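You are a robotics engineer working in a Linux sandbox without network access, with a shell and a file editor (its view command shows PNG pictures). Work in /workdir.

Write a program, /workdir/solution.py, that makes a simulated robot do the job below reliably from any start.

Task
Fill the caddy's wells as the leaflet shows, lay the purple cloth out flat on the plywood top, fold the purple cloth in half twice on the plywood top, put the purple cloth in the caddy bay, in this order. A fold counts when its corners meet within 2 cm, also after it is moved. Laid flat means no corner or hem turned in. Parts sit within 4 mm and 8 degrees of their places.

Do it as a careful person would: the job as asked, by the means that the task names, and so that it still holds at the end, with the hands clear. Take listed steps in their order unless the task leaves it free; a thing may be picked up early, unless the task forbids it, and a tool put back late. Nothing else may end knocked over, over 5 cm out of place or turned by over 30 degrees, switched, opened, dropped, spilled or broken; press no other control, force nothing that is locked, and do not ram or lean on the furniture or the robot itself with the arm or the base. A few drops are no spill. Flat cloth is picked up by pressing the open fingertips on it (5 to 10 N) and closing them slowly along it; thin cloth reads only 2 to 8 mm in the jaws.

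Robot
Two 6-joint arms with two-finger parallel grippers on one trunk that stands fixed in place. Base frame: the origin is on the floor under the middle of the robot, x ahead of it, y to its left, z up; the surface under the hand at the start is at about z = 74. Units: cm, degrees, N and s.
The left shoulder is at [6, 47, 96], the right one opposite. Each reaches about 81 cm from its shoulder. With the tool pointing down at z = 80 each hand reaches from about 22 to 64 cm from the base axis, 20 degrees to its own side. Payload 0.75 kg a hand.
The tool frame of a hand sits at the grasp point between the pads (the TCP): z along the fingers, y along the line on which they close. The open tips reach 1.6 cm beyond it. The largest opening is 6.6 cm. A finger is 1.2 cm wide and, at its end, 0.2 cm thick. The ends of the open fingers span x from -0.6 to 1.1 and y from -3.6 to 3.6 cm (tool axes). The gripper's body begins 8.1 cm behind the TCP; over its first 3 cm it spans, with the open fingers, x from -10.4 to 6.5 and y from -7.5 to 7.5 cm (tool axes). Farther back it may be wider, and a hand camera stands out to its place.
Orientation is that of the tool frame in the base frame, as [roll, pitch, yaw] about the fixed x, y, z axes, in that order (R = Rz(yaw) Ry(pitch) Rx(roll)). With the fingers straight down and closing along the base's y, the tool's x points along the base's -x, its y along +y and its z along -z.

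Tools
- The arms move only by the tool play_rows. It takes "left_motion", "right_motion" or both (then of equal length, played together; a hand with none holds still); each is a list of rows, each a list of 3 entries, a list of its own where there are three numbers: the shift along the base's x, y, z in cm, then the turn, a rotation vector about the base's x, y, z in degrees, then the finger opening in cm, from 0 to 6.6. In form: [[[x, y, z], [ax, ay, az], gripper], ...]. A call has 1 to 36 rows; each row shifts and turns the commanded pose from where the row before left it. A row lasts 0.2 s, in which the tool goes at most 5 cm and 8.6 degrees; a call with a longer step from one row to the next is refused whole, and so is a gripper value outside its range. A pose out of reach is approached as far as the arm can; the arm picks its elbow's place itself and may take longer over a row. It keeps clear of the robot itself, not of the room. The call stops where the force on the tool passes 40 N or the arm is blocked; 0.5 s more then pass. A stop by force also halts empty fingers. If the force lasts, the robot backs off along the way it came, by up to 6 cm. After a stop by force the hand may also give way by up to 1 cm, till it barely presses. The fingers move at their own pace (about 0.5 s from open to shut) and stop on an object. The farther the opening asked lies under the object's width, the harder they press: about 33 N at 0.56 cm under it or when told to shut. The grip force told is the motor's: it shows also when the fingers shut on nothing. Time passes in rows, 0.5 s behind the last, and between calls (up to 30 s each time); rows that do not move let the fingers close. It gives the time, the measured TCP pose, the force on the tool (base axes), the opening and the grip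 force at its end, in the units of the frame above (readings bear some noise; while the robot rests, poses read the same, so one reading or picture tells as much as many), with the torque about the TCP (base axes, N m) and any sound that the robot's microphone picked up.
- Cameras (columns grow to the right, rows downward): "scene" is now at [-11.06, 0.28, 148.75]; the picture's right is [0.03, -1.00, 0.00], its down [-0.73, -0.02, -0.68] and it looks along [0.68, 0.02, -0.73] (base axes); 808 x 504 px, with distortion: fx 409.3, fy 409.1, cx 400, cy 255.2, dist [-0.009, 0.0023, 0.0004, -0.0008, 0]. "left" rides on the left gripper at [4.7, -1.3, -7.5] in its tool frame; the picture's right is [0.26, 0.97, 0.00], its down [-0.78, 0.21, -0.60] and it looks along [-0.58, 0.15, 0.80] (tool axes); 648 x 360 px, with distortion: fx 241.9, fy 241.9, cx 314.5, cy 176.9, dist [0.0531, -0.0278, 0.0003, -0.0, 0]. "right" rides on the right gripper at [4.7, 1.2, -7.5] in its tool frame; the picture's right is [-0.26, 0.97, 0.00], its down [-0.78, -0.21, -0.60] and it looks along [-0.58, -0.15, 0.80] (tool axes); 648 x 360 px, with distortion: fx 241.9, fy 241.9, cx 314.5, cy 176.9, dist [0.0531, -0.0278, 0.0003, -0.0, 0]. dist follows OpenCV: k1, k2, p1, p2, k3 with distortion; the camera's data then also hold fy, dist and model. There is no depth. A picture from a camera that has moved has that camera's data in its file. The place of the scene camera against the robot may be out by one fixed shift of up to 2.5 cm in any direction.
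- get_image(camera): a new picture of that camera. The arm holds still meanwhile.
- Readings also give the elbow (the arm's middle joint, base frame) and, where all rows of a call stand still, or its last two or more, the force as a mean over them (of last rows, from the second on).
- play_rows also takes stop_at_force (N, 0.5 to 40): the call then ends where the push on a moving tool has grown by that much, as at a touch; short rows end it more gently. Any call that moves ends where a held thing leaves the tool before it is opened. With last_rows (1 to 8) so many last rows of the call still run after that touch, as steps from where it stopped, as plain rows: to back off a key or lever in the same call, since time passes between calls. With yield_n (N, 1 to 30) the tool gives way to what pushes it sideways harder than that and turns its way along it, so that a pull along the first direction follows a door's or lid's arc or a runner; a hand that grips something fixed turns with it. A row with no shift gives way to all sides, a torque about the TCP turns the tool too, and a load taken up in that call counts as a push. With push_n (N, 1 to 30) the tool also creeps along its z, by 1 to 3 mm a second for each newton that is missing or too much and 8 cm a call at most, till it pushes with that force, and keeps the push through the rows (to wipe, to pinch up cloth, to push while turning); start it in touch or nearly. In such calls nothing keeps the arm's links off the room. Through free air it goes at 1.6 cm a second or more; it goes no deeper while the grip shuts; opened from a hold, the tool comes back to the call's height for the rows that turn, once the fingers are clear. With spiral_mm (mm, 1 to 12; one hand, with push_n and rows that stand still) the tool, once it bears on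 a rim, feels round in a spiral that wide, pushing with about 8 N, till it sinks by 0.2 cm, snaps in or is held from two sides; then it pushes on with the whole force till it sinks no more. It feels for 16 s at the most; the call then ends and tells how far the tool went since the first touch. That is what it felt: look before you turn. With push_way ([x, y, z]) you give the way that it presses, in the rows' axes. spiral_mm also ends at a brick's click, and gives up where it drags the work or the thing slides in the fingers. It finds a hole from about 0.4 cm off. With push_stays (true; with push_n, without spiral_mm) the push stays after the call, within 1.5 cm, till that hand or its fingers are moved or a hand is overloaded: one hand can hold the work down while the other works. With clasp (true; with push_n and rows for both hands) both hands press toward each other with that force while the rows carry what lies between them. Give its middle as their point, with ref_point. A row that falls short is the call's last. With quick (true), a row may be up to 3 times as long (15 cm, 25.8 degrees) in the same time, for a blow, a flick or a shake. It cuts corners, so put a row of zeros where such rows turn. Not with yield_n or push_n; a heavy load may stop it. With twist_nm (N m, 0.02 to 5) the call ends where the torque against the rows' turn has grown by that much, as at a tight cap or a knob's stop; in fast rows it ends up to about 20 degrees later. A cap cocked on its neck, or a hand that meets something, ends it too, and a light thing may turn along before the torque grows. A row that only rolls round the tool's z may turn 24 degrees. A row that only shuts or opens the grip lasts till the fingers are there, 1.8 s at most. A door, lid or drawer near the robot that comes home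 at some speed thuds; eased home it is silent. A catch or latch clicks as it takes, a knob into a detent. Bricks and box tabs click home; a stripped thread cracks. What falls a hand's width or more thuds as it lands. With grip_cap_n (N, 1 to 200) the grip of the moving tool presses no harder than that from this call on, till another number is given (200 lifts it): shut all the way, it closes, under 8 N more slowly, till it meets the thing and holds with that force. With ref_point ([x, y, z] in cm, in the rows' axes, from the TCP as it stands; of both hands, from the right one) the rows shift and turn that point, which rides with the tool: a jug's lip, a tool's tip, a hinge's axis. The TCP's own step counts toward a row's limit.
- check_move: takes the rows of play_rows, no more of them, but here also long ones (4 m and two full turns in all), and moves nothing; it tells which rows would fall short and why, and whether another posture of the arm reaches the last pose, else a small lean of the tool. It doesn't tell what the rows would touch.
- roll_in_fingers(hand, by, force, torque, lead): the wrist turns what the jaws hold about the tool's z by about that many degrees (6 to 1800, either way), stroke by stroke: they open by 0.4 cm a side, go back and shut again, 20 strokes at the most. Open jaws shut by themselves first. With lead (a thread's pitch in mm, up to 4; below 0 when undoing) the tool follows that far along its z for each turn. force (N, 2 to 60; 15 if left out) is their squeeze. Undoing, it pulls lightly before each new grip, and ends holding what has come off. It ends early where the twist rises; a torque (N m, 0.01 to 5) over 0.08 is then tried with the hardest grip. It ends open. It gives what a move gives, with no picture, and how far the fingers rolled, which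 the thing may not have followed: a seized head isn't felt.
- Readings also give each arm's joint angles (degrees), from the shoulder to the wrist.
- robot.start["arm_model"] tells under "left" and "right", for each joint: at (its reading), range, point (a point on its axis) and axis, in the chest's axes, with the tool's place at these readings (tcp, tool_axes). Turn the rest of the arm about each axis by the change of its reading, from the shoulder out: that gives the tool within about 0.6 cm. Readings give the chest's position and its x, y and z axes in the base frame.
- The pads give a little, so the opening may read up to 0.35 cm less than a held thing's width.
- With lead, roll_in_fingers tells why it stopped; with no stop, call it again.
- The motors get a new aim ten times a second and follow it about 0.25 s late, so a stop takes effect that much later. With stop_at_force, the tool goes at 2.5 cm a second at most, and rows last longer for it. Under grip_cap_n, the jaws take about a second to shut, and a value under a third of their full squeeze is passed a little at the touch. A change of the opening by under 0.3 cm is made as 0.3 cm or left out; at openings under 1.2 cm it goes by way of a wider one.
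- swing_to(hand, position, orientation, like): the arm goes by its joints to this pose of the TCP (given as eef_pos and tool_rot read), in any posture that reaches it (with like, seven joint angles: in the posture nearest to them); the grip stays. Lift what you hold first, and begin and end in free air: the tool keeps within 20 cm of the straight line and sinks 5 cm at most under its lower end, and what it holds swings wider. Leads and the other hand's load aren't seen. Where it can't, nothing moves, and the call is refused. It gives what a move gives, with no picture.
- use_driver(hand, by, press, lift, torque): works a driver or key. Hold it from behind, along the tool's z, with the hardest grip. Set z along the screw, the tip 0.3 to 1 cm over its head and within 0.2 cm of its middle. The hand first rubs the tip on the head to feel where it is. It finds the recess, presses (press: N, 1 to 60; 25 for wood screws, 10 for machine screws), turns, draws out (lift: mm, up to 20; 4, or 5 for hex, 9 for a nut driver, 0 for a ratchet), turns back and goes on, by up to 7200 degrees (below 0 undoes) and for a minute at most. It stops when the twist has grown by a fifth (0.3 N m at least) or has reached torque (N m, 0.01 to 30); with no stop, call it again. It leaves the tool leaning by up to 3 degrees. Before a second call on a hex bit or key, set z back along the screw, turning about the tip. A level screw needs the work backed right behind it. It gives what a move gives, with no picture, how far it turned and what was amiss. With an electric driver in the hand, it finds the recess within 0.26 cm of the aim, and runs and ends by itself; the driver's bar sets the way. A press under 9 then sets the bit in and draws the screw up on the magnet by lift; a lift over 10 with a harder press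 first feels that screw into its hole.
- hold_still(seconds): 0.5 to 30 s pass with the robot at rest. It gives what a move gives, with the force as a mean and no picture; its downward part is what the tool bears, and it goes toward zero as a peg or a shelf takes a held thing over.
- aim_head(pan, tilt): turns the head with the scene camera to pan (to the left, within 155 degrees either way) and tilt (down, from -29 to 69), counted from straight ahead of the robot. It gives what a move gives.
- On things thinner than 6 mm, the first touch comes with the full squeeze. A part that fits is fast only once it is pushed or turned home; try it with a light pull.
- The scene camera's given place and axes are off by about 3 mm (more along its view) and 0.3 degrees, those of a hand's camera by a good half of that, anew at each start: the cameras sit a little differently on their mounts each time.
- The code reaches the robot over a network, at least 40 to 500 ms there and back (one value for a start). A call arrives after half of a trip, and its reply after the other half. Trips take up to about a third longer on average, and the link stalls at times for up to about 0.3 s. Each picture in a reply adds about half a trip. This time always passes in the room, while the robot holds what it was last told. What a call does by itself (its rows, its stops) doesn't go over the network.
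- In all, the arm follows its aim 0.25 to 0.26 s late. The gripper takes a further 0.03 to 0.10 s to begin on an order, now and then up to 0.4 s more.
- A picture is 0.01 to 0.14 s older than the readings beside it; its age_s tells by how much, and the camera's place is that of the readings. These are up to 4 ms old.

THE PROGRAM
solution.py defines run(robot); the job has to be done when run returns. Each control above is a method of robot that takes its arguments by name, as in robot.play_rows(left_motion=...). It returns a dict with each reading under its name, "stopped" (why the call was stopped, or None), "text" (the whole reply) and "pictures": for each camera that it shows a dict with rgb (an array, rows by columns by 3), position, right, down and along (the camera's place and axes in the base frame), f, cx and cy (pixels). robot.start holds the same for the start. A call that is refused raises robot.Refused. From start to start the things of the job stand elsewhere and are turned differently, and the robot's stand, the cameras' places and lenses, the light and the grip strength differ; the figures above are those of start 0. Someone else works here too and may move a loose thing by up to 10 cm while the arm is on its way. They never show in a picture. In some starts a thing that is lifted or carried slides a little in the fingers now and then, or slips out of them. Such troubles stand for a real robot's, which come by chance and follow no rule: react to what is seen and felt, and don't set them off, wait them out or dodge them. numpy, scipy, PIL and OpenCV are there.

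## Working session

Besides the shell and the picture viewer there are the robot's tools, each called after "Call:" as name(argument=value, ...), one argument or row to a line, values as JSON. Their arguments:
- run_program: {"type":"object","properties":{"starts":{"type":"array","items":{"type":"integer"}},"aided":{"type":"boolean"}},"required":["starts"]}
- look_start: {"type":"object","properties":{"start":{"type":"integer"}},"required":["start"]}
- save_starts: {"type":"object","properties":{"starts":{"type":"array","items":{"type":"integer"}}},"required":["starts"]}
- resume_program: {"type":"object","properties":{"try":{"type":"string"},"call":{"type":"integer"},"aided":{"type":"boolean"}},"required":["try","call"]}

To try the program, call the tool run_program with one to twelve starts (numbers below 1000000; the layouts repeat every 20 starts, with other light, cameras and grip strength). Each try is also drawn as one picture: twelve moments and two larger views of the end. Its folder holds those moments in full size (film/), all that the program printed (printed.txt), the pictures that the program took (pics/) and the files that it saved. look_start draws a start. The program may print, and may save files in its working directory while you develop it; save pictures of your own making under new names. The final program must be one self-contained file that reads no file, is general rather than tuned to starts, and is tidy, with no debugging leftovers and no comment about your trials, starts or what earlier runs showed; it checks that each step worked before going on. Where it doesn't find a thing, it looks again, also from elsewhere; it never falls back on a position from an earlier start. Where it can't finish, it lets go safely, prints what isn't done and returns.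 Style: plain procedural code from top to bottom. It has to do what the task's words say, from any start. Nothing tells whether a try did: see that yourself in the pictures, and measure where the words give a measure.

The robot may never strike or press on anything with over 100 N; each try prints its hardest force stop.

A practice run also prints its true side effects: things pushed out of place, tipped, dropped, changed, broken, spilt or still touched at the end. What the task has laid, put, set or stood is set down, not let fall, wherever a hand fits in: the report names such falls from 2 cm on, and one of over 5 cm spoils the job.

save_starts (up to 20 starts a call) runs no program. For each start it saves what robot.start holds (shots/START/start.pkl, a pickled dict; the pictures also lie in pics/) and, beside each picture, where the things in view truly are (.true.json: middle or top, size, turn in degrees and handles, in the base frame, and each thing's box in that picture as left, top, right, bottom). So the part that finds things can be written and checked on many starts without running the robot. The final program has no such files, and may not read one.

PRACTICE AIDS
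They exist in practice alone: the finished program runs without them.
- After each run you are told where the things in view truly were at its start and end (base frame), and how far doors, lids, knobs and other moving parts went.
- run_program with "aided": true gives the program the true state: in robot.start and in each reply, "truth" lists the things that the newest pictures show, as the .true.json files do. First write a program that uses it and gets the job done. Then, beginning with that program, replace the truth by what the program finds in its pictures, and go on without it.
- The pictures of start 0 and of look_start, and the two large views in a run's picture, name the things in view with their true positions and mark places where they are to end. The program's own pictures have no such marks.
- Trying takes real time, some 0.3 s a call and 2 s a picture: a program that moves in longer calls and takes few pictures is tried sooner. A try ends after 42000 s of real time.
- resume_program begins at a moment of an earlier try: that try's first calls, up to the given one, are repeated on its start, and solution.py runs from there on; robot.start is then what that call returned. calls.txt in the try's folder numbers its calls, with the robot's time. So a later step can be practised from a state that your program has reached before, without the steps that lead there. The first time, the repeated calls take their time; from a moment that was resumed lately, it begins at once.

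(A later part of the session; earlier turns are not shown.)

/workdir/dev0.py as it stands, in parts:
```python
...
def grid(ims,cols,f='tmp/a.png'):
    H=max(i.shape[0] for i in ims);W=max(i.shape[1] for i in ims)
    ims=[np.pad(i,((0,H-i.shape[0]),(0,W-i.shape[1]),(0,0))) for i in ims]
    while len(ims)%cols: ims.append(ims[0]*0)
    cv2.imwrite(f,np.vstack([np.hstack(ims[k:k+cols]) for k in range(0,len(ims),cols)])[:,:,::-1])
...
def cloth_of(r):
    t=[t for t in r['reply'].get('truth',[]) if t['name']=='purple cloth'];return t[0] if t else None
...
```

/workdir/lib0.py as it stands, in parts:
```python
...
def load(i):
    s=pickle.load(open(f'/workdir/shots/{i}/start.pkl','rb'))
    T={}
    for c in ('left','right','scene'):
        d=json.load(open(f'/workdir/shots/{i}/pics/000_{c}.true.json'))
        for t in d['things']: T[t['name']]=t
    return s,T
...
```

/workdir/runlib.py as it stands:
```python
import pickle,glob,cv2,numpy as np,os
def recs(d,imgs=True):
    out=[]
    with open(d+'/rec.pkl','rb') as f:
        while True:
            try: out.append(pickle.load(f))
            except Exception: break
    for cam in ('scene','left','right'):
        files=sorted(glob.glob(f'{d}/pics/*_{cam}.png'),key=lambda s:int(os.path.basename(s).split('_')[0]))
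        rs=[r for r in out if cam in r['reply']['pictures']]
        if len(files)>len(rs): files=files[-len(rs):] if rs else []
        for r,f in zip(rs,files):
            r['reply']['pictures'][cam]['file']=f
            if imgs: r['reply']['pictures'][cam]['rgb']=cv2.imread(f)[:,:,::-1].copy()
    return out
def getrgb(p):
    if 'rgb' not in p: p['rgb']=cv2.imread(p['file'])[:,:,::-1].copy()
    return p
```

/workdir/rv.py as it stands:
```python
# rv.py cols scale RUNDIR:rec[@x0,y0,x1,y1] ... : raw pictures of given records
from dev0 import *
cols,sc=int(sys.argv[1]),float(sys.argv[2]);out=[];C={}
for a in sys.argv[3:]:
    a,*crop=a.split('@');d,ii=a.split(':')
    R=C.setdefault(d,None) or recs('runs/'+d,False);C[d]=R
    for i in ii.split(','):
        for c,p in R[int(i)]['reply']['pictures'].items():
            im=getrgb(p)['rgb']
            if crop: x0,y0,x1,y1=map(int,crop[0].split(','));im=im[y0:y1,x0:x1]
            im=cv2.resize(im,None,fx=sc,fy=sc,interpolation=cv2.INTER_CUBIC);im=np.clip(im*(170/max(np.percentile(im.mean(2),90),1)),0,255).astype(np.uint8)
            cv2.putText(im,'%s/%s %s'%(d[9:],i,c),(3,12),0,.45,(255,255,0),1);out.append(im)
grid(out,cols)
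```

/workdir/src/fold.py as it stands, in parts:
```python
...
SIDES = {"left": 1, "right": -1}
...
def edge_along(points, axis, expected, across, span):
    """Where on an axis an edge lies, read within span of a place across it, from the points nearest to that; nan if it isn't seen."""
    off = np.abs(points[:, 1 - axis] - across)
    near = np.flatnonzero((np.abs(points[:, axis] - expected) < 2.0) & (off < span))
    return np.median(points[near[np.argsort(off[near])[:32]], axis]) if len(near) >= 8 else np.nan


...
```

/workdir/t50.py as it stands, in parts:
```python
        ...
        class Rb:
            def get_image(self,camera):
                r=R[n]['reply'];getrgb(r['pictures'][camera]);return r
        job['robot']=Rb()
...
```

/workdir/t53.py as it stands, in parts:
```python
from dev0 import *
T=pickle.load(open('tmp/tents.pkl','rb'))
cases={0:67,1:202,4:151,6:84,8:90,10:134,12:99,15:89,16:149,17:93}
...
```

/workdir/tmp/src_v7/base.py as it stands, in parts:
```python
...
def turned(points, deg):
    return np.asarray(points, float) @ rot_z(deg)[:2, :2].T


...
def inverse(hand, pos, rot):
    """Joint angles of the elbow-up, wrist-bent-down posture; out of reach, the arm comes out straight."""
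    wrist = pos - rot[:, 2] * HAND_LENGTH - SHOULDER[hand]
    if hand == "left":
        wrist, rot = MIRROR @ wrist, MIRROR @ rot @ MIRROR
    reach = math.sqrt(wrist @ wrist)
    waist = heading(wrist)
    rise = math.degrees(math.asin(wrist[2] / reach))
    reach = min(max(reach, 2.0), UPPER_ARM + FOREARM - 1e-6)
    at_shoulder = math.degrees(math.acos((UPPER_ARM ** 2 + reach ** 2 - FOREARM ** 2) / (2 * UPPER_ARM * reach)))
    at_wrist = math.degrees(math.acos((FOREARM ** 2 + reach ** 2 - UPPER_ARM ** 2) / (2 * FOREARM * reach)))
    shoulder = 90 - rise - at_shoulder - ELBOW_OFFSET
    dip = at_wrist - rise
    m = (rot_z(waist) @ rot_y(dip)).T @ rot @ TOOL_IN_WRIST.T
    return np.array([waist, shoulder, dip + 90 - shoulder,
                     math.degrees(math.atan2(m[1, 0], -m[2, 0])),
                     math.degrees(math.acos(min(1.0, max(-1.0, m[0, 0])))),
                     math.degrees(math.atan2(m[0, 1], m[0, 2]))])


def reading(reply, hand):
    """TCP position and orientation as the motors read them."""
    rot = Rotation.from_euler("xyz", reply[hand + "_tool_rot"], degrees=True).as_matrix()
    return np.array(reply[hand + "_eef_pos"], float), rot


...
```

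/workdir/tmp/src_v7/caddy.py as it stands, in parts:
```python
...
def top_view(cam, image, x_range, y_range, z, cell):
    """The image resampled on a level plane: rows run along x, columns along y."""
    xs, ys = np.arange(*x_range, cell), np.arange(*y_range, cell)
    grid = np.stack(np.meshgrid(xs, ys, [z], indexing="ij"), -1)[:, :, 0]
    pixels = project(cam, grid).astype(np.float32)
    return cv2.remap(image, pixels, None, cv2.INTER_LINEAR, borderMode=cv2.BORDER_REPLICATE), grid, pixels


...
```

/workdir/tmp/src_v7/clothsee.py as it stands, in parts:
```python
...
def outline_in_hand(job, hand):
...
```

```bash
cd /workdir && cat > t54.py <<'EOF'
from dev0 import *
cases={0:67,1:202,4:151,6:84,8:90,10:134,12:99,15:89,16:149,17:93}
for s,n in cases.items():
    R=recs('runs/030_start%d'%s,False)
    k=max(i for i in range(n) if R[i]['args'].get('push_n'))
    print(s,[(round(R[i]['t']-R[i-1]['t'],1),R[i]['reply'].get('left_opening'),R[i]['reply'].get('right_opening'),'reach' in R[i]['reply'].get('text','')) for i in range(k,n)])
EOF
python3 t54.py
```

```text
0 [(9.1, 0.83, 0.27, False), (1.7, 0.78, 0.26, False)]
1 [(9.2, 0.21, 0.66, False), (1.6, 0.21, 0.28, False)]
4 [(3.5, 3.29, 3.46, True), (6.0, 0.47, 0.28, False), (1.8, 0.2, 0.26, False)]
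6 [(9.4, 0.23, 0.89, False), (1.6, 0.23, 0.24, False)]
8 [(3.3, 4.21, 4.1, True), (6.1, 0.36, 1.01, False), (1.8, 0.32, 0.86, False)]
10 [(2.2, 5.11, 5.06, True), (5.9, 0.32, 0.32, False), (1.7, 0.32, 0.3, False)]
12 [(4.2, 1.01, 0.24, False), (1.6, 0.91, 0.24, False)]
15 [(9.5, 0.26, 0.23, False), (1.6, 0.23, 0.23, False)]
16 [(9.9, 1.0, 0.8, True), (1.8, 0.95, 0.28, False)]
17 [(4.7, 0.31, 0.25, True), (1.7, 0.31, 0.25, False)]
```

```bash
cd /workdir && cat > t55.py <<'EOF'
from dev0 import *
import glob
for d in sorted(glob.glob('runs/030_start*')):
    R=recs(d,False)
    for i,r in enumerate(R):
        t=r['reply'].get('text','')
        for l in t.split('\n'):
            if 'out of reach' in l:
                h=l.split()[0]
                print(d[9:],i,'push' if r['args'].get('push_n') else '',l[:6],l[l.find('can:')+4:][:130],inverse(h,*reading(r['reply'],h)).round(0).tolist(),reading(r['reply'],h)[0].round(0).tolist())
EOF
python3 t55.py | head -50
```

```text
start0 71  right   row 1 (row 1: the arm can't take that pose from this posture; short by 0.0 cm and 3.0 degrees) [64.0, 53.0, 66.0, 8.0, 44.0, -32.0] [31.0, 8.0, 76.0]
start10 131 push right   row 7 (row 7: joint 2 at its end (1 is at the shoulder); short by 0.0 cm and 0.0 degrees) [53.0, 69.0, 33.0, 12.0, 62.0, -40.0] [42.0, 7.0, 76.0]
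start16 147 push right   row 15 (row 15: joint 2 at its end (1 is at the shoulder); short by 0.0 cm and 0.0 degrees) [59.0, 68.0, 40.0, 18.0, 45.0, -49.0] [38.0, 13.0, 76.0]
start17 91 push right   row 14 (row 14: joint 2 at its end (1 is at the shoulder); short by 0.0 cm and 0.0 degrees) [48.0, 69.0, 41.0, 28.0, 38.0, -44.0] [49.0, 8.0, 76.0]
start4 148 push right   row 9 (row 9: joint 2 at its end (1 is at the shoulder); short by 0.0 cm and 0.0 degrees) [59.0, 69.0, 41.0, 14.0, 31.0, -24.0] [41.0, 15.0, 76.0]
start4 155  right   row 1 (row 1: the arm can't take that pose from this posture; short by 0.0 cm and 4.0 degrees) [68.0, 58.0, 61.0, 5.0, 23.0, -9.0] [30.0, 15.0, 76.0]
start8 87 push right   row 9 (row 9: joint 2 at its end (1 is at the shoulder); short by 0.0 cm and 0.0 degrees) [55.0, 68.0, 42.0, 26.0, 39.0, -50.0] [40.0, 13.0, 75.0]
```

```bash
cd /workdir && python3 kv.py 7 260 030_start7 && grep -E "gathered|lay |closer" runs/030_start7/log.txt | cut -c1-150
```

```text
[32 59 198] closer 2.95 [-0.6, -0.37]
[34 64 255] gathered [([42.41, 31.34, 74.42], 0.28, [-3.3, 1.5, 10.7])]
[34 64 255] lay [1.0, 0.0] [47.0, 56.0] [51, 10, 44, 8, 4]
[43 84 413] closer 2.15 [-0.0, -0.18]
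[45 93 505] gathered [([40.43, 51.55, 74.59], 0.87, [-1.9, -0.3, 10.4])]
[45 93 505] lay [-1.0, 0.0] [47.0, 56.0] [52, 9, 35, 21, 14]
[54 112 656] closer 2.97 [-0.38, 0.26]
[56 122 721] gathered [([55.77, 62.65, 74.41], 0.87, [-6.0, -1.5, 10.1])]
[56 122 721] lay [1.0, 0.0] [47.0, 56.0] [27, 10, 44, 8, 4]
[101 236 1250] closer 2.93 [0.15, 0.0]
[103 246 1321] gathered [([27.48, 13.89, 74.7], 0.81, [-3.4, 4.0, 9.8])]
[103 246 1321] lay [-1.0, 0.0] [47.0, 56.0] [49, 1, 36, 21, 14]
[112 270 1498] closer 6.17 [-0.32, -2.76]
[114 276 1544] gathered [([54.93, 58.9, 74.5], 0.25, [-6.9, -1.2, 9.0])]
[114 276 1544] lay [1.0, 0.0] [47.0, 56.0] [31, 10, 44, 8, 4]
[123 295 1653] closer 2.58 [0.34, -0.26]
[125 301 1688] gathered [([42.99, 47.48, 74.57], 0.28, [-0.1, 1.7, 11.8])]
[125 301 1688] lay [-1.0, 0.0] [47.0, 56.0] [53, 9, 35, 21, 14]
[152 369 2055] closer 8.51 [2.98, -4.14]
[154 379 2099] gathered [([33.34, 8.11, 74.72], 0.37, [0.4, 1.8, 11.1])]
[154 379 2099] lay [-1.0, 0.0] [47.0, 56.0] [24, 1, 35, 21, 14]
[163 399 2215] closer 8.65 [-1.06, -3.59]
[165 409 2277] gathered [([53.63, 60.45, 74.49], 0.9, [0.9, 0.3, 10.7])]
[165 409 2277] lay [1.0, 0.0] [47.0, 56.0] [33, 10, 44, 8, 4]
[192 480 2668] closer 2.89 [-0.54, -0.08]
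[194 491 2834] gathered [([41.31, 24.67, 74.49], 0.28, [-3.5, 3.0, 11.1])]
[194 491 2834] lay [1.0, 0.0] [47.0, 56.0] [47, 10, 44, 8, 4]
[203 511 2953] closer 3.5 [0.57, -0.08]
[205 520 2980] gathered [([46.22, 62.08, 74.53], 0.28, [-5.2, -0.7, 10.0])]
[205 520 2980] lay [1.0, 0.0] [47.0, 56.0] [47, 10, 44, 8, 4]
```

View /workdir/tmp/a.png

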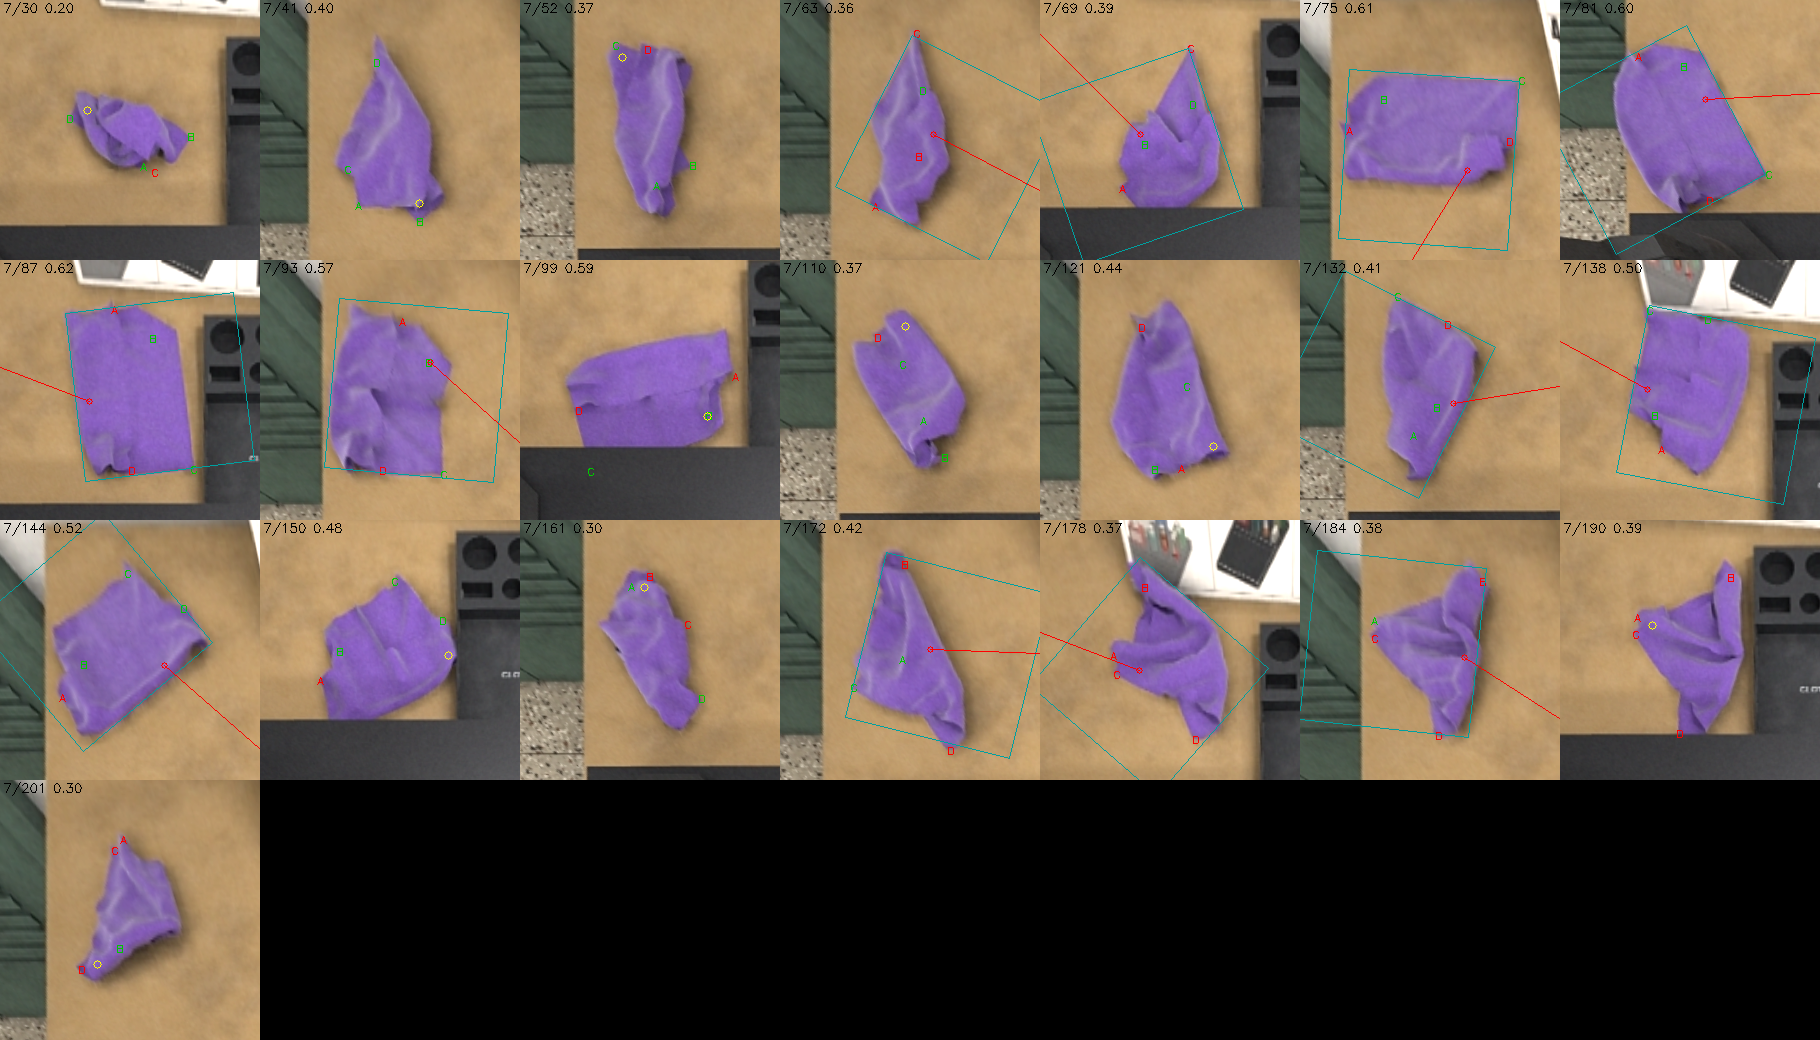

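```bash
cd /workdir && grep -E "iron|lack|tuck" runs/030_start2/log.txt | cut -c1-200 | head -60
```

```text
[48 118 615] lack 66.31 13.46 (array([48.94933877, 59.2534471 ]), np.float64(32.0))
[54 135 706] lack 41.97 10.92 (array([34.47630929, 22.03037546]), np.float64(30.0))
[60 151 770] lack 32.36 8.19 (array([56.35928537, 54.81442546]), np.float64(-5.0))
[66 167 831] lack 37.8 8.31 (array([37.46085718, 28.51550012]), np.float64(17.0))
[72 183 886] lack 48.08 6.29 (array([54.11231407, 54.47426653]), np.float64(10.0))
[72 183 886] tuck 114.01 [50.5, 67.21] 5.08 goal [46.0, 68.59]
[78 196 932] tuck 90.93 [46.92, 66.83] 2.69 goal [46.0, 68.59]
[92 226 1079] lack 2.77 2.46 (array([46.8736701 , 45.66973209]), np.float64(-2.0))
[98 242 1136] lack 1.56 2.44 (array([51.32159481, 30.25786465]), np.float64(0.0))
[104 256 1193] lack 1.47 2.16 (array([38.93758467, 46.46507745]), np.float64(-13.0))
[104 256 1193] tuck 126.27 [27.9, 61.63] 2.16 goal [46.0, 68.59]
[110 270 1240] tuck 107.36 [40.5, 64.86] 2.28 goal [46.0, 68.59]
[116 282 1284] tuck 96.25 [45.74, 68.56] 1.91 goal [46.0, 68.59]
[130 313 1434] lack 1.43 2.03 (array([46.89490779, 40.96162745]), np.float64(41.0))
[130 313 1434] tuck 92.84 [45.95, 59.76] 2.03 goal [46.0, 68.59]
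[136 326 1489] tuck 87.66 [47.5, 68.13] 1.77 goal [46.0, 68.59]
[150 356 1660] lack 1.39 1.93 (array([47.84456739, 40.47301378]), np.float64(37.0))
[150 356 1660] tuck 86.78 [48.9, 59.46] 1.93 goal [46.0, 68.59]
[156 370 1706] tuck 92.17 [45.46, 68.12] 1.79 goal [46.0, 68.59]
[170 400 1873] lack 1.33 1.76 (array([46.14306727, 40.40405785]), np.float64(36.0))
[170 400 1873] iron [49.4, 60.94] -99.0 2.07
[173 405 1887] FLAPS iron 0 left tip [48.6, 56.9, 81.2] hold 3.8 A[16.5, -20.4, 0.0] B[37.7, 0.3, 0.0] C[16.6, 21.3, 0.0] D[-1.2, 0.2, 1.6] top 75.7
[178 412 1927] FLAPS iron 1 left tip [48.7, 56.6, 77.5] hold 6.56 A[16.6, -20.7, 0.0] B[37.3, 0.3, 0.0] C[15.6, 20.8, 0.0] D[-1.2, -0.9, 1.5] top 75.6
[184 420 1956] FLAPS iron 2 left tip [48.7, 56.8, 80.6] hold 0.0 A[15.9, -20.7, 0.0] B[36.6, 0.4, 0.0] C[15.1, 21.0, 0.0] D[-2.7, -0.1, 1.6] top 75.7
[186 423 1963] lack 1.23 1.51 (array([46.1715777 , 41.60120429]), np.float64(37.0))
[186 423 1963] tuck 87.93 [46.95, 60.95] 1.51 goal [46.0, 68.59]
[192 436 2006] tuck 89.27 [46.35, 68.13] 1.44 goal [46.0, 68.59]
[206 466 2144] lack 1.24 1.53 (array([46.5841584 , 40.15776021]), np.float64(37.0))
[206 466 2144] iron [49.48, 60.74] -98.0 2.11
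[209 471 2157] FLAPS iron 0 left tip [48.9, 56.2, 81.1] hold 3.8 A[16.2, -20.6, 0.0] B[37.4, 0.1, 0.0] C[16.2, 21.1, 0.0] D[-1.8, 0.2, 1.6] top 75.7
[214 477 2194] FLAPS iron 1 left tip [49.0, 56.1, 77.5] hold 6.56 A[16.6, -21.0, 0.0] B[37.1, 0.3, 0.0] C[15.2, 20.5, 0.0] D[-1.9, -1.2, 1.6] top 75.7
[220 485 2225] FLAPS iron 2 left tip [49.2, 56.2, 80.6] hold 0.0 A[15.3, -21.1, 0.0] B[35.9, 0.2, 0.0] C[14.2, 20.6, 0.0] D[-3.4, -0.7, 1.6] top 75.7
[222 489 2232] lack 1.26 1.59 (array([46.56126188, 41.63683741]), np.float64(39.0))
[222 489 2232] tuck 89.87 [46.66, 60.91] 1.59 goal [46.0, 68.59]
[228 501 2268] tuck 90.1 [46.36, 68.09] 1.53 goal [46.0, 68.59]
```

```bash
cd /workdir && python3 rv.py 4 0.75 030_start2:172,173,177,178,183,184,186,208 && python3 - <<'EOF'
import sys; sys.path.insert(0,'/workdir')
from dev0 import *
R=recs('/workdir/runs/030_start2',False)
for i in (92,98,170,186): print(i,R[i]['name'],cloth_of(R[i]))
EOF
```

```text
92 get_image {'name': 'purple cloth', 'centre': [47.3, 46.5, 74.1], 'corners': [[62.2, 61.0, 74.1], [35.3, 61.0, 75.2], [32.0, 32.7, 74.1], [61.6, 31.4, 74.1]], 'top_z': 75.6, 'own_corners': [[32.0, 32.7, 74.1], [61.6, 31.4, 74.1], [62.2, 61.0, 74.1], [35.5, 59.6, 75.6]], 'lies_open': 0.98}
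98 get_image {'name': 'purple cloth', 'centre': [51.7, 31.2, 74.1], 'corners': [[66.4, 16.4, 74.1], [66.3, 46.0, 74.1], [39.3, 45.3, 75.2], [36.8, 17.0, 74.1]], 'top_z': 75.6, 'own_corners': [[36.8, 17.0, 74.1], [66.4, 16.4, 74.1], [66.3, 46.0, 74.1], [39.5, 44.0, 75.6]], 'lies_open': 0.99}
170 get_image {'name': 'purple cloth', 'centre': [46.4, 41.4, 74.1], 'corners': [[67.2, 38.2, 74.1], [50.2, 60.0, 75.2], [26.1, 44.8, 74.1], [43.2, 20.6, 74.1]], 'top_z': 75.7, 'own_corners': [[26.1, 44.8, 74.1], [43.2, 20.6, 74.1], [67.2, 38.2, 74.1], [49.2, 59.1, 75.7]], 'lies_open': 1.0}
186 get_image {'name': 'purple cloth', 'centre': [46.5, 42.5, 74.1], 'corners': [[67.3, 39.7, 74.1], [50.1, 61.6, 75.1], [26.0, 45.4, 74.1], [43.6, 21.7, 74.1]], 'top_z': 75.7, 'own_corners': [[26.0, 45.4, 74.1], [43.6, 21.7, 74.1], [67.3, 39.7, 74.1], [49.2, 60.6, 75.7]], 'lies_open': 1.0}
```

View /workdir/tmp/a.png

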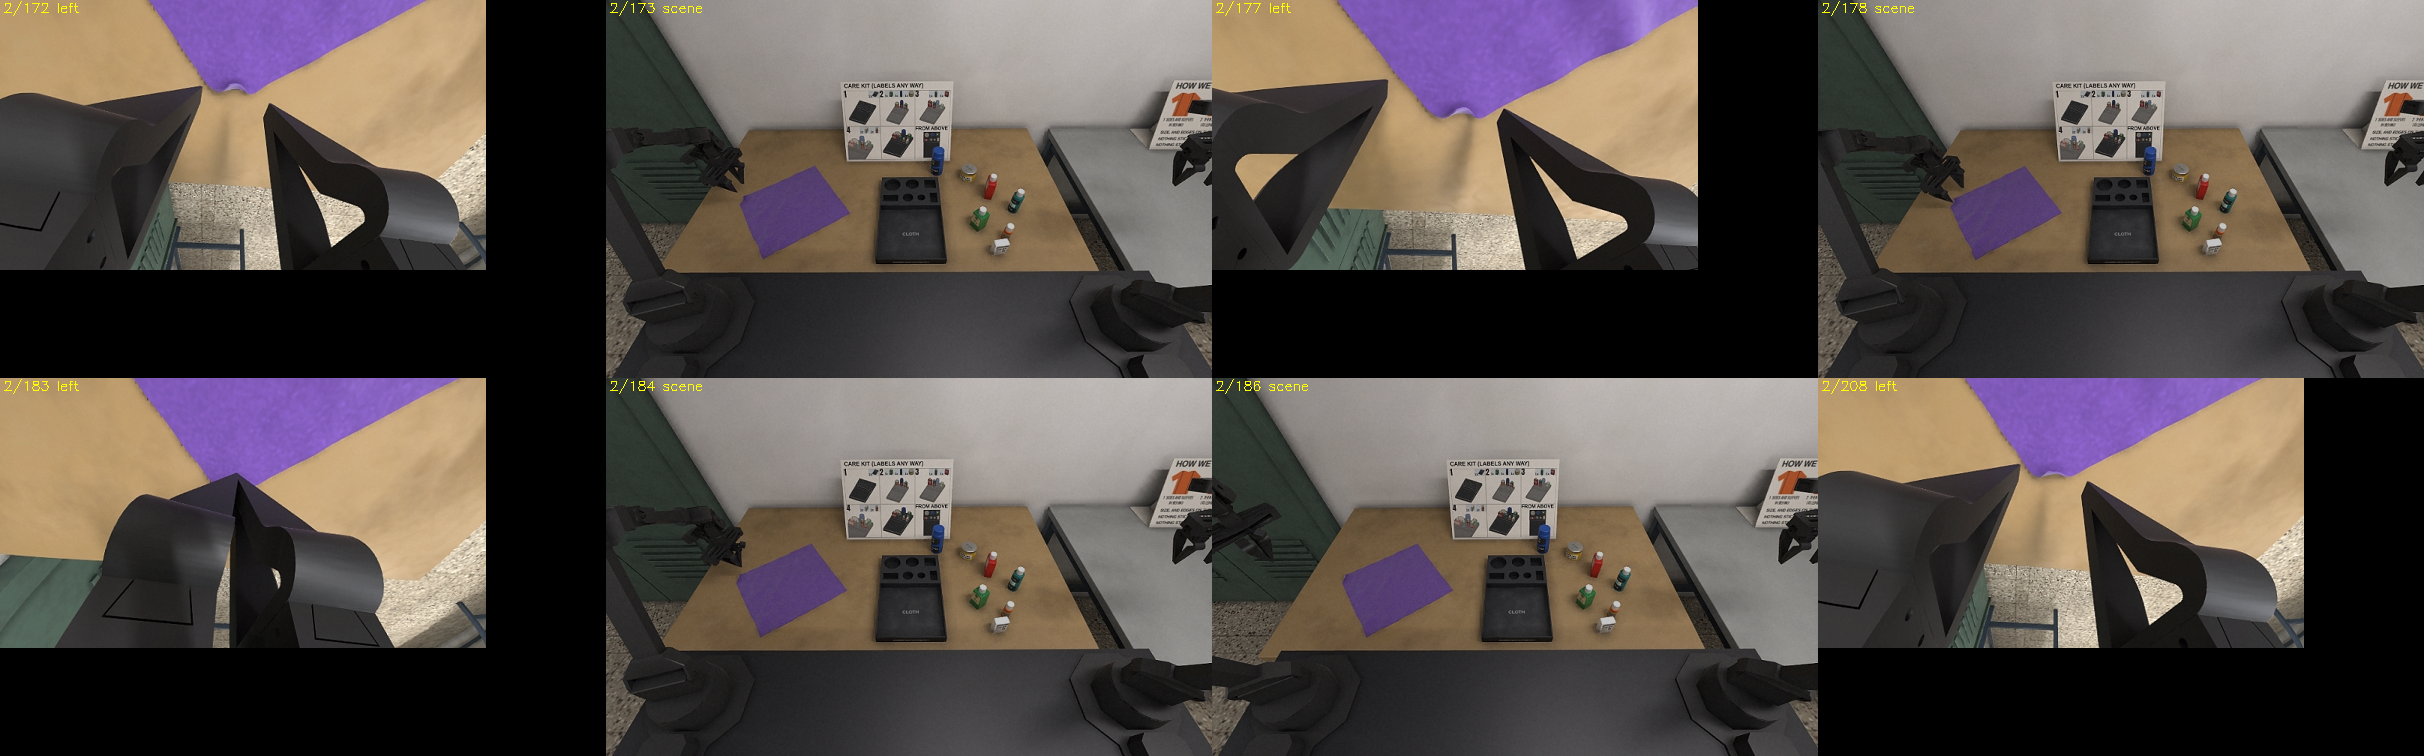

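```bash
cd /workdir && for s in 0 1 4 6 8 10 12 15 16 17; do echo "== $s"; grep -E "\] (iron|lack|tuck|lay|FLAT|place)" runs/030_start$s/log.txt | awk '{ if ($4=="lack") printf "L%s/%s ", $5, $6; else if ($4=="tuck") printf "t "; else if ($4=="iron") printf "IRON "; else if ($4=="lay") printf "HANG "; else if ($4=="place") printf "p "; else printf "FLAT@%s ", $2 } END {print ""}'; grep -E "FLAPS iron|GAPS flat" runs/030_start$s/log.txt | cut -c1-220; done
```

```text
== 0
HANG L33.02/16.78 L25.4/7.53 L15.24/8.68 L0.0/0.0 p FLAT@128 
[57 128 609] GAPS flat [29.3, 29.3, 28.7, 29.4, 41.9, 40.7] [[53.2, 35.4, 74.1], [24.1, 32.3, 74.1], [26.7, 3.0, 74.1], [55.8, 6.8, 74.2]] top 75.2
== 1
HANG HANG HANG L110.12/22.69 L101.47/22.0 L56.65/23.07 L115.69/22.78 L103.45/23.2 HANG L69.44/17.99 L65.98/15.34 L46.95/14.57 L12.09/6.98 L8.22/6.42 L8.1/6.49 L7.82/6.09 t t t L0.0/0.0 p L0.0/0.0 p L0.0/0.0 p L0.0/0.0 p L0.0/0.0 p FLAT@442 
[190 442 2109] GAPS flat [28.6, 29.0, 29.6, 27.8, 41.2, 40.1] [[31.5, 34.1, 74.1], [60.0, 33.1, 76.2], [60.9, 5.3, 74.9], [31.9, 4.5, 74.1]] top 76.2
== 4
HANG HANG HANG L71.89/18.03 L50.3/14.38 L21.46/5.25 L19.35/5.86 L1.13/1.29 L0.0/0.0 p L3.28/1.24 L0.0/0.0 p L0.0/0.0 p L0.0/0.0 p L2.3/1.38 L0.0/0.0 p L0.0/0.0 p L0.0/0.0 p FLAT@345 
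[141 345 1552] GAPS flat [29.4, 29.1, 29.4, 29.4, 41.8, 41.2] [[55.4, 40.1, 74.1], [26.0, 40.0, 74.1], [25.8, 10.6, 74.1], [54.9, 10.7, 74.4]] top 74.9
== 6
HANG HANG L55.75/13.05 L24.33/11.49 L0.0/0.0 p L0.0/0.0 p L0.0/0.0 p FLAT@175 
[72 175 877] GAPS flat [29.2, 29.1, 29.4, 29.0, 41.7, 40.8] [[56.2, 26.4, 74.1], [56.2, -2.8, 75.6], [27.3, -3.7, 74.1], [26.8, 25.4, 74.1]] top 75.6
== 8
HANG HANG L63.69/13.57 L38.59/11.07 L16.72/9.67 L0.0/0.0 p L0.0/0.0 p L0.0/0.0 p FLAT@204 
[78 204 917] GAPS flat [29.4, 29.3, 29.3, 29.6, 41.6, 41.6] [[53.7, 10.4, 74.1], [53.0, 39.8, 74.2], [23.4, 38.9, 74.1], [24.4, 9.6, 74.1]] top 74.6
== 10
HANG L69.68/15.59 L69.4/15.31 L63.22/14.73 L34.74/12.11 L24.29/6.72 L31.5/5.99 L38.81/5.83 t t t t t L0.0/0.0 p L0.0/0.0 p L0.0/0.0 p FLAT@285 
[121 285 1238] GAPS flat [29.4, 29.6, 29.6, 29.6, 42.1, 41.5] [[26.9, 32.2, 74.2], [26.8, 2.8, 74.3], [56.4, 2.2, 74.2], [56.5, 31.8, 74.1]] top 74.5
== 12
HANG HANG HANG L55.24/17.13 L47.12/15.3 L15.29/4.96 L1.38/1.91 L1.33/1.76 L0.0/0.0 p FLAT@195 
[87 195 928] GAPS flat [29.2, 29.3, 28.8, 29.7, 42.0, 40.7] [[56.9, 28.0, 74.1], [55.8, -1.2, 74.1], [26.1, -0.6, 74.1], [28.1, 28.6, 74.1]] top 75.0
== 15
HANG HANG L44.65/14.46 L15.25/6.9 L1.2/1.43 L0.0/0.0 p L0.0/0.0 p FLAT@178 
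[77 178 938] GAPS flat [29.6, 29.1, 28.8, 29.5, 41.7, 41.0] [[51.1, 30.7, 74.1], [51.9, 1.1, 74.1], [22.4, 0.4, 74.1], [22.3, 29.5, 74.6]] top 74.8
== 16
HANG L70.11/20.37 L96.09/20.64 L85.42/21.38 HANG L75.08/15.27 L49.69/10.53 L34.5/9.76 L30.0/8.67 L8.44/6.61 L8.43/6.57 L8.25/6.49 t t L0.0/0.0 p L0.0/0.0 p L0.0/0.0 p L0.0/0.0 p FLAT@356 
[140 356 1602] GAPS flat [29.2, 29.2, 29.3, 29.6, 41.5, 41.5] [[21.8, 38.1, 74.1], [51.0, 39.2, 74.1], [51.9, 9.6, 74.8], [22.7, 8.8, 74.1]] top 74.8
== 17
HANG HANG HANG L59.92/16.39 L42.9/16.16 L2.15/1.17 L0.0/0.0 p FLAT@195 
[81 195 951] GAPS flat [29.2, 29.5, 29.0, 29.4, 41.7, 41.2] [[33.2, 34.5, 74.6], [32.9, 5.3, 74.1], [62.3, 4.7, 74.2], [62.2, 34.2, 74.1]] top 74.7
```

```bash
cd /workdir && cat > t56.py <<'EOF'
from dev0 import *
import re
T=pickle.load(open('tmp/tents.pkl','rb'));ims=[]
for s,(job,_,_) in T.items():
    d='runs/030_start%d'%s;R=recs(d,False);L=open(d+'/log.txt').read()
    m=re.search(r'FLAT \(array\(\[(.*?),(.*?)\]\), np.float64\((.*?)\)',L);middle=np.array([float(m[1]),float(m[2])]);yaw=float(m[3])
    for n,hand in re.findall(r'\[(\d+) \d+ \d+\] hem (\w+)',L)[:2]:
        n=int(n)
        class Rb:
            def get_image(self,camera):
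                r=R[n]['reply'];getrgb(r['pictures'][camera]);return r
        job['robot']=Rb();job[hand]['opening']=6.6
        o,seen,cam=outline_in_hand(job,hand);side=SIDES[hand]
        c=np.array(cloth_of(R[n])['own_corners'])+job['shift']
        P=turned(o-middle,-yaw);C=turned(c[:,:2]-middle,-yaw)
        for end in (-1,1):
            x=edge_along(P[seen],0,end*14.7,side*9,7);y=edge_along(P[seen],1,side*15,end*9,6)
            cor=np.array([x,y]);dd=np.linalg.norm(P-cor,axis=1);k=np.argmin(dd)
            j=np.argmin(np.linalg.norm(C-[end*15,side*15],axis=1))
            diag=np.array([end,side])/2**.5;near=np.linalg.norm(P-[end*15,side*15],axis=1)<7
            print(s,hand,end,'lack %.1f'%(cor@diag-(P[near]@diag).max()),'seen',seen[near].mean().round(2),'true short %.1f high %.1f'%((cor-C[j])@diag,c[j,2]-74.1))
            half=6;size=150;cell=2*half/size;mm=middle+turned([end*13,side*13],yaw)
            im=top_view(cam,cam['rgb'],(mm[0]-half,mm[0]+half-cell/2),(mm[1]-half,mm[1]+half-cell/2),74.2,cell)[0][::-1,::-1].copy()
            im=np.clip(im*(170/max(np.percentile(im.mean(2),90),1)),0,255).astype(np.uint8)
            px=lambda p:tuple(int(round(v)) for v in (size-1-(p[1]-mm[1]+half)/cell,size-1-(p[0]-mm[0]+half)/cell))
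            for p,k in zip(o[::2],seen[::2]): cv2.circle(im,px(p),0,(255,255,255) if k else (255,0,0),-1)
            cv2.circle(im,px(c[j]),3,(0,255,0),1)
            cv2.putText(im,'%d %s %d h%.1f'%(s,hand[0],end,c[j,2]-74.1),(3,12),0,.45,(255,255,0),1);ims.append(im)
grid(ims,8)
EOF
python3 t56.py
```

```text
0 right -1 lack 0.4 seen 0.69 true short -0.1 high 0.0
0 right 1 lack 0.4 seen 0.96 true short 0.5 high 0.1
0 left -1 lack 0.3 seen 0.43 true short 0.4 high 0.0
0 left 1 lack 0.1 seen 0.51 true short 0.1 high 0.0
1 right -1 lack 0.3 seen 0.89 true short 0.2 high 0.0
1 right 1 lack 0.3 seen 0.91 true short 0.3 high 0.8
1 left -1 lack 0.2 seen 0.39 true short 0.5 high 0.0
1 left 1 lack 0.5 seen 0.44 true short 1.8 high 2.1
4 right -1 lack 2.9 seen 0.18 true short -0.1 high 0.0
4 right 1 lack 0.2 seen 0.56 true short 0.0 high 0.3
4 left -1 lack 0.5 seen 0.44 true short 0.7 high 0.0
4 left 1 lack 0.3 seen 0.42 true short 0.3 high 0.0
6 right -1 lack 0.2 seen 0.95 true short -0.1 high 0.0
6 right 1 lack 0.2 seen 0.89 true short 0.9 high 1.5
6 left -1 lack 0.3 seen 0.44 true short 0.1 high 0.0
6 left 1 lack 0.1 seen 0.42 true short 0.3 high 0.0
8 right -1 lack 1.7 seen 0.42 true short 0.2 high 0.0
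8 right 1 lack 0.3 seen 0.84 true short 0.3 high 0.0
8 left -1 lack 0.1 seen 0.48 true short -0.1 high 0.0
8 left 1 lack 0.0 seen 0.56 true short 0.2 high 0.1
10 right -1 lack 0.4 seen 0.68 true short 0.0 high 0.2
10 right 1 lack 0.0 seen 0.98 true short 0.0 high 0.1
10 left -1 lack 0.3 seen 0.44 true short 0.3 high 0.1
10 left 1 lack 0.2 seen 0.45 true short 0.6 high 0.0
12 right -1 lack 0.4 seen 0.71 true short 0.0 high 0.0
12 right 1 lack 0.3 seen 0.91 true short 0.3 high 0.0
12 left -1 lack 0.7 seen 0.43 true short 0.8 high 0.0
12 left 1 lack 0.1 seen 0.43 true short 0.0 high 0.0
15 right -1 lack 0.1 seen 0.8 true short 0.1 high 0.0
15 right 1 lack 0.1 seen 0.92 true short -0.1 high 0.0
15 left -1 lack 0.3 seen 0.41 true short 0.7 high 0.5
15 left 1 lack 0.2 seen 0.38 true short 0.6 high 0.0
16 right -1 lack 0.4 seen 0.83 true short 0.3 high 0.0
16 right 1 lack 0.2 seen 1.0 true short 0.4 high 0.7
16 left -1 lack 0.2 seen 0.5 true short 0.3 high 0.0
16 left 1 lack 0.2 seen 0.52 true short 0.3 high 0.0
17 right -1 lack 2.3 seen 0.36 true short 0.2 high 0.0
17 right 1 lack 0.1 seen 0.56 true short -0.2 high 0.1
17 left -1 lack 0.0 seen 0.43 true short 0.5 high 0.5
17 left 1 lack 0.1 seen 0.53 true short 0.0 high 0.0
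```

View /workdir/tmp/a.png

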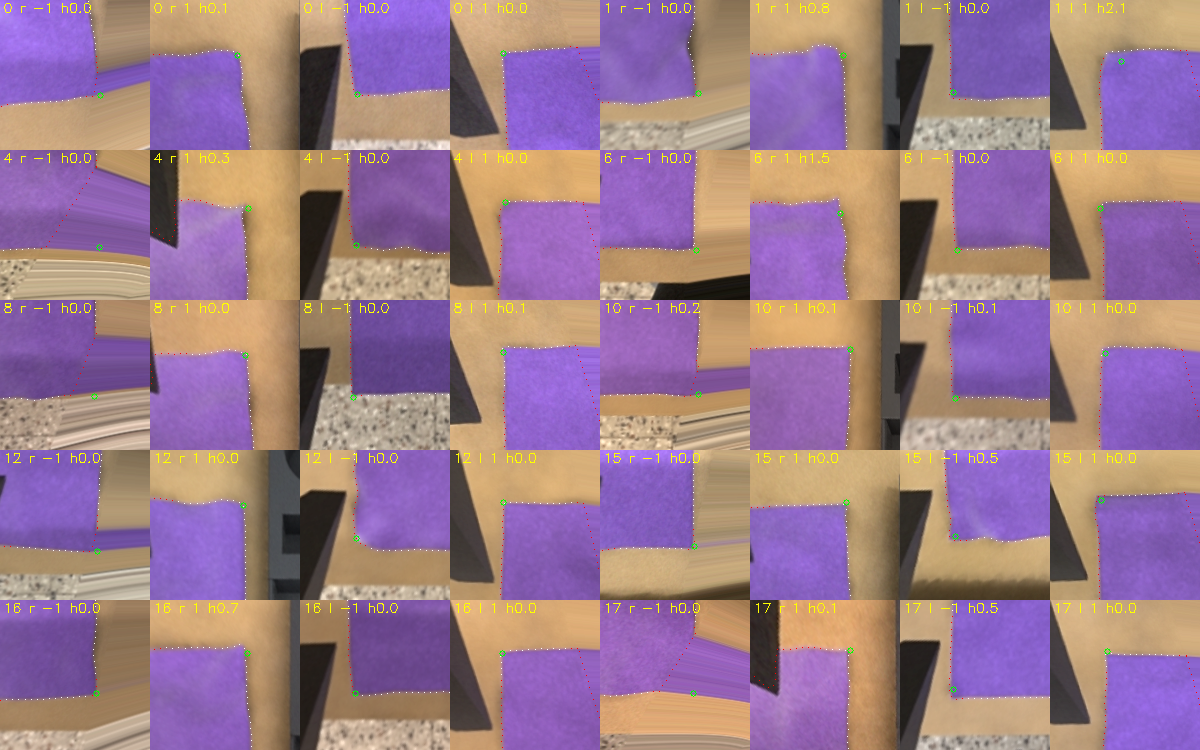

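```bash
cd /workdir && cat > t57.py <<'EOF'
from dev0 import *
import re
for s in (0,1,2,4,6,8,10,12,15,16,17):
    d='runs/030_start%d'%s;R=recs(d,False);L=open(d+'/log.txt').read().split('\n')
    print('==',s,'spread' if "'spread': 4.6" in L[0] else '')
    last=None;row=[]
    for l in L:
        m=re.match(r'\[(\d+) .*?\] (\w+)',l)
        if not m: continue
        n=int(m[1])
        if m[2]=='FLAT': break
        if m[2]=='gathered':
            tip=eval(l[l.find('[('):])[0];t=cloth_of(R[n]) or last;c=np.array(t['own_corners']);dd=np.linalg.norm(c[:,:2]-tip[0][:2],axis=1)
            row.append('\n PINCH %s(%.1f,%.2f)'%('ABCD'[np.argmin(dd)],dd.min(),tip[1]))
        if m[2]=='SEE':
            last=cloth_of(R[n]);c=np.array(last['own_corners']);row.append('/'.join('%.0f'%(10*(z-74.1)) for z in c[:,2]))
    print(' '.join(row))
EOF
python3 t57.py
```

```text
== 0 
0/0/0/5 
 PINCH D(1.7,0.16) 0/0/0/0 0/0/0/5 0/0/0/4 0/0/0/1
== 1 spread
0/0/41/2 
 PINCH D(2.9,0.80) 9/0/0/0 
 PINCH B(2.0,0.17) 0/4/0/0 
 PINCH D(1.8,0.70) 0/7/7/0 0/8/7/0 0/8/0/0 0/8/5/0 0/8/5/0 1/8/1/0 
 PINCH C(2.8,0.28) 0/3/12/1 0/3/7/10 -60/3/8/0 0/1/9/0 0/0/7/0 -1/0/7/0 0/0/7/0 0/1/7/0 0/1/7/0 0/22/8/0 -10/22/7/0 0/22/7/0 0/21/7/0 0/21/8/0
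== 2 
0/0/33/0 
 PINCH D(1.2,0.36) 0/3/0/0 
 PINCH B(3.1,0.24) 0/0/0/15 3/5/0/14 0/0/0/14 0/0/0/14 0/0/0/14 0/0/0/14 0/0/0/15 0/0/0/15 0/0/0/15 0/0/0/15 0/0/0/15 0/0/0/15 0/0/0/15 0/0/0/15 0/0/0/16 0/0/0/16 0/0/0/16 0/0/0/16 0/0/0/16 0/0/0/16 0/0/0/16
== 4 spread
0/0/33/0 
 PINCH D(2.6,0.24) 0/1/1/0 
 PINCH B(2.0,0.33) 0/0/0/3 
 PINCH D(2.4,0.24) 1/0/0/0 0/-21/0/0 0/0/0/3 0/0/0/2 0/0/0/3 0/0/0/2 0/0/0/2 0/0/0/2 0/0/0/2 0/0/0/3 0/0/0/2 0/0/0/3 0/0/0/2 0/0/0/3
== 6 
0/0/32/0 
 PINCH D(6.6,0.32) 0/0/2/0 
 PINCH B(3.4,0.23) 0/0/0/0 0/0/0/0 0/13/0/0 0/13/0/0 0/15/0/0
== 8 
0/0/67/0 
 PINCH D(2.3,0.83) 0/3/0/0 
 PINCH B(3.1,0.22) 0/0/0/0 0/0/0/-71 0/0/0/0 0/1/0/0 0/1/-6/0 0/1/0/0
== 10 spread
0/0/0/2 
 PINCH D(3.2,0.23) 0/1/0/0 0/1/0/0 1/2/0/0 0/2/0/0 0/1/2/0 0/1/1/5 0/2/1/0 0/2/3/6 0/1/-39/0 0/2/2/0 0/1/1/0 1/2/2/0 1/2/2/0 1/2/1/0 1/2/1/0
== 12 
0/0/0/0 
 PINCH D(2.6,0.94) 0/0/2/0 
 PINCH B(6.0,0.84) 0/0/3/2 
 PINCH D(2.7,0.17) 0/0/0/0 0/0/0/2 0/0/0/0 0/0/0/0 0/0/0/0 0/0/0/0
== 15 spread
0/0/23/0 
 PINCH D(2.3,0.89) 0/0/0/0 
 PINCH B(3.3,0.26) 3/0/0/5 0/0/0/4 0/0/0/5 0/0/0/3 0/0/0/5
== 16 
0/0/5/0 
 PINCH D(3.9,0.20) 0/0/0/1 0/0/0/0 0/0/0/0 0/0/0/0 
 PINCH C(3.5,0.35) 0/0/5/4 -7/0/12/0 0/0/13/4 -14/0/14/1 0/0/12/0 0/0/14/0 0/0/11/0 0/0/13/0 0/0/12/0 0/0/12/0 0/0/7/0 0/0/7/0
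== 17 spread
0/2/33/2 
 PINCH D(2.4,0.78) 18/1/0/0 
 PINCH B(1.5,0.22) 0/20/8/3 
 PINCH D(2.9,0.22) 0/0/0/9 6/0/0/5 5/-27/1/0 5/0/1/0
```

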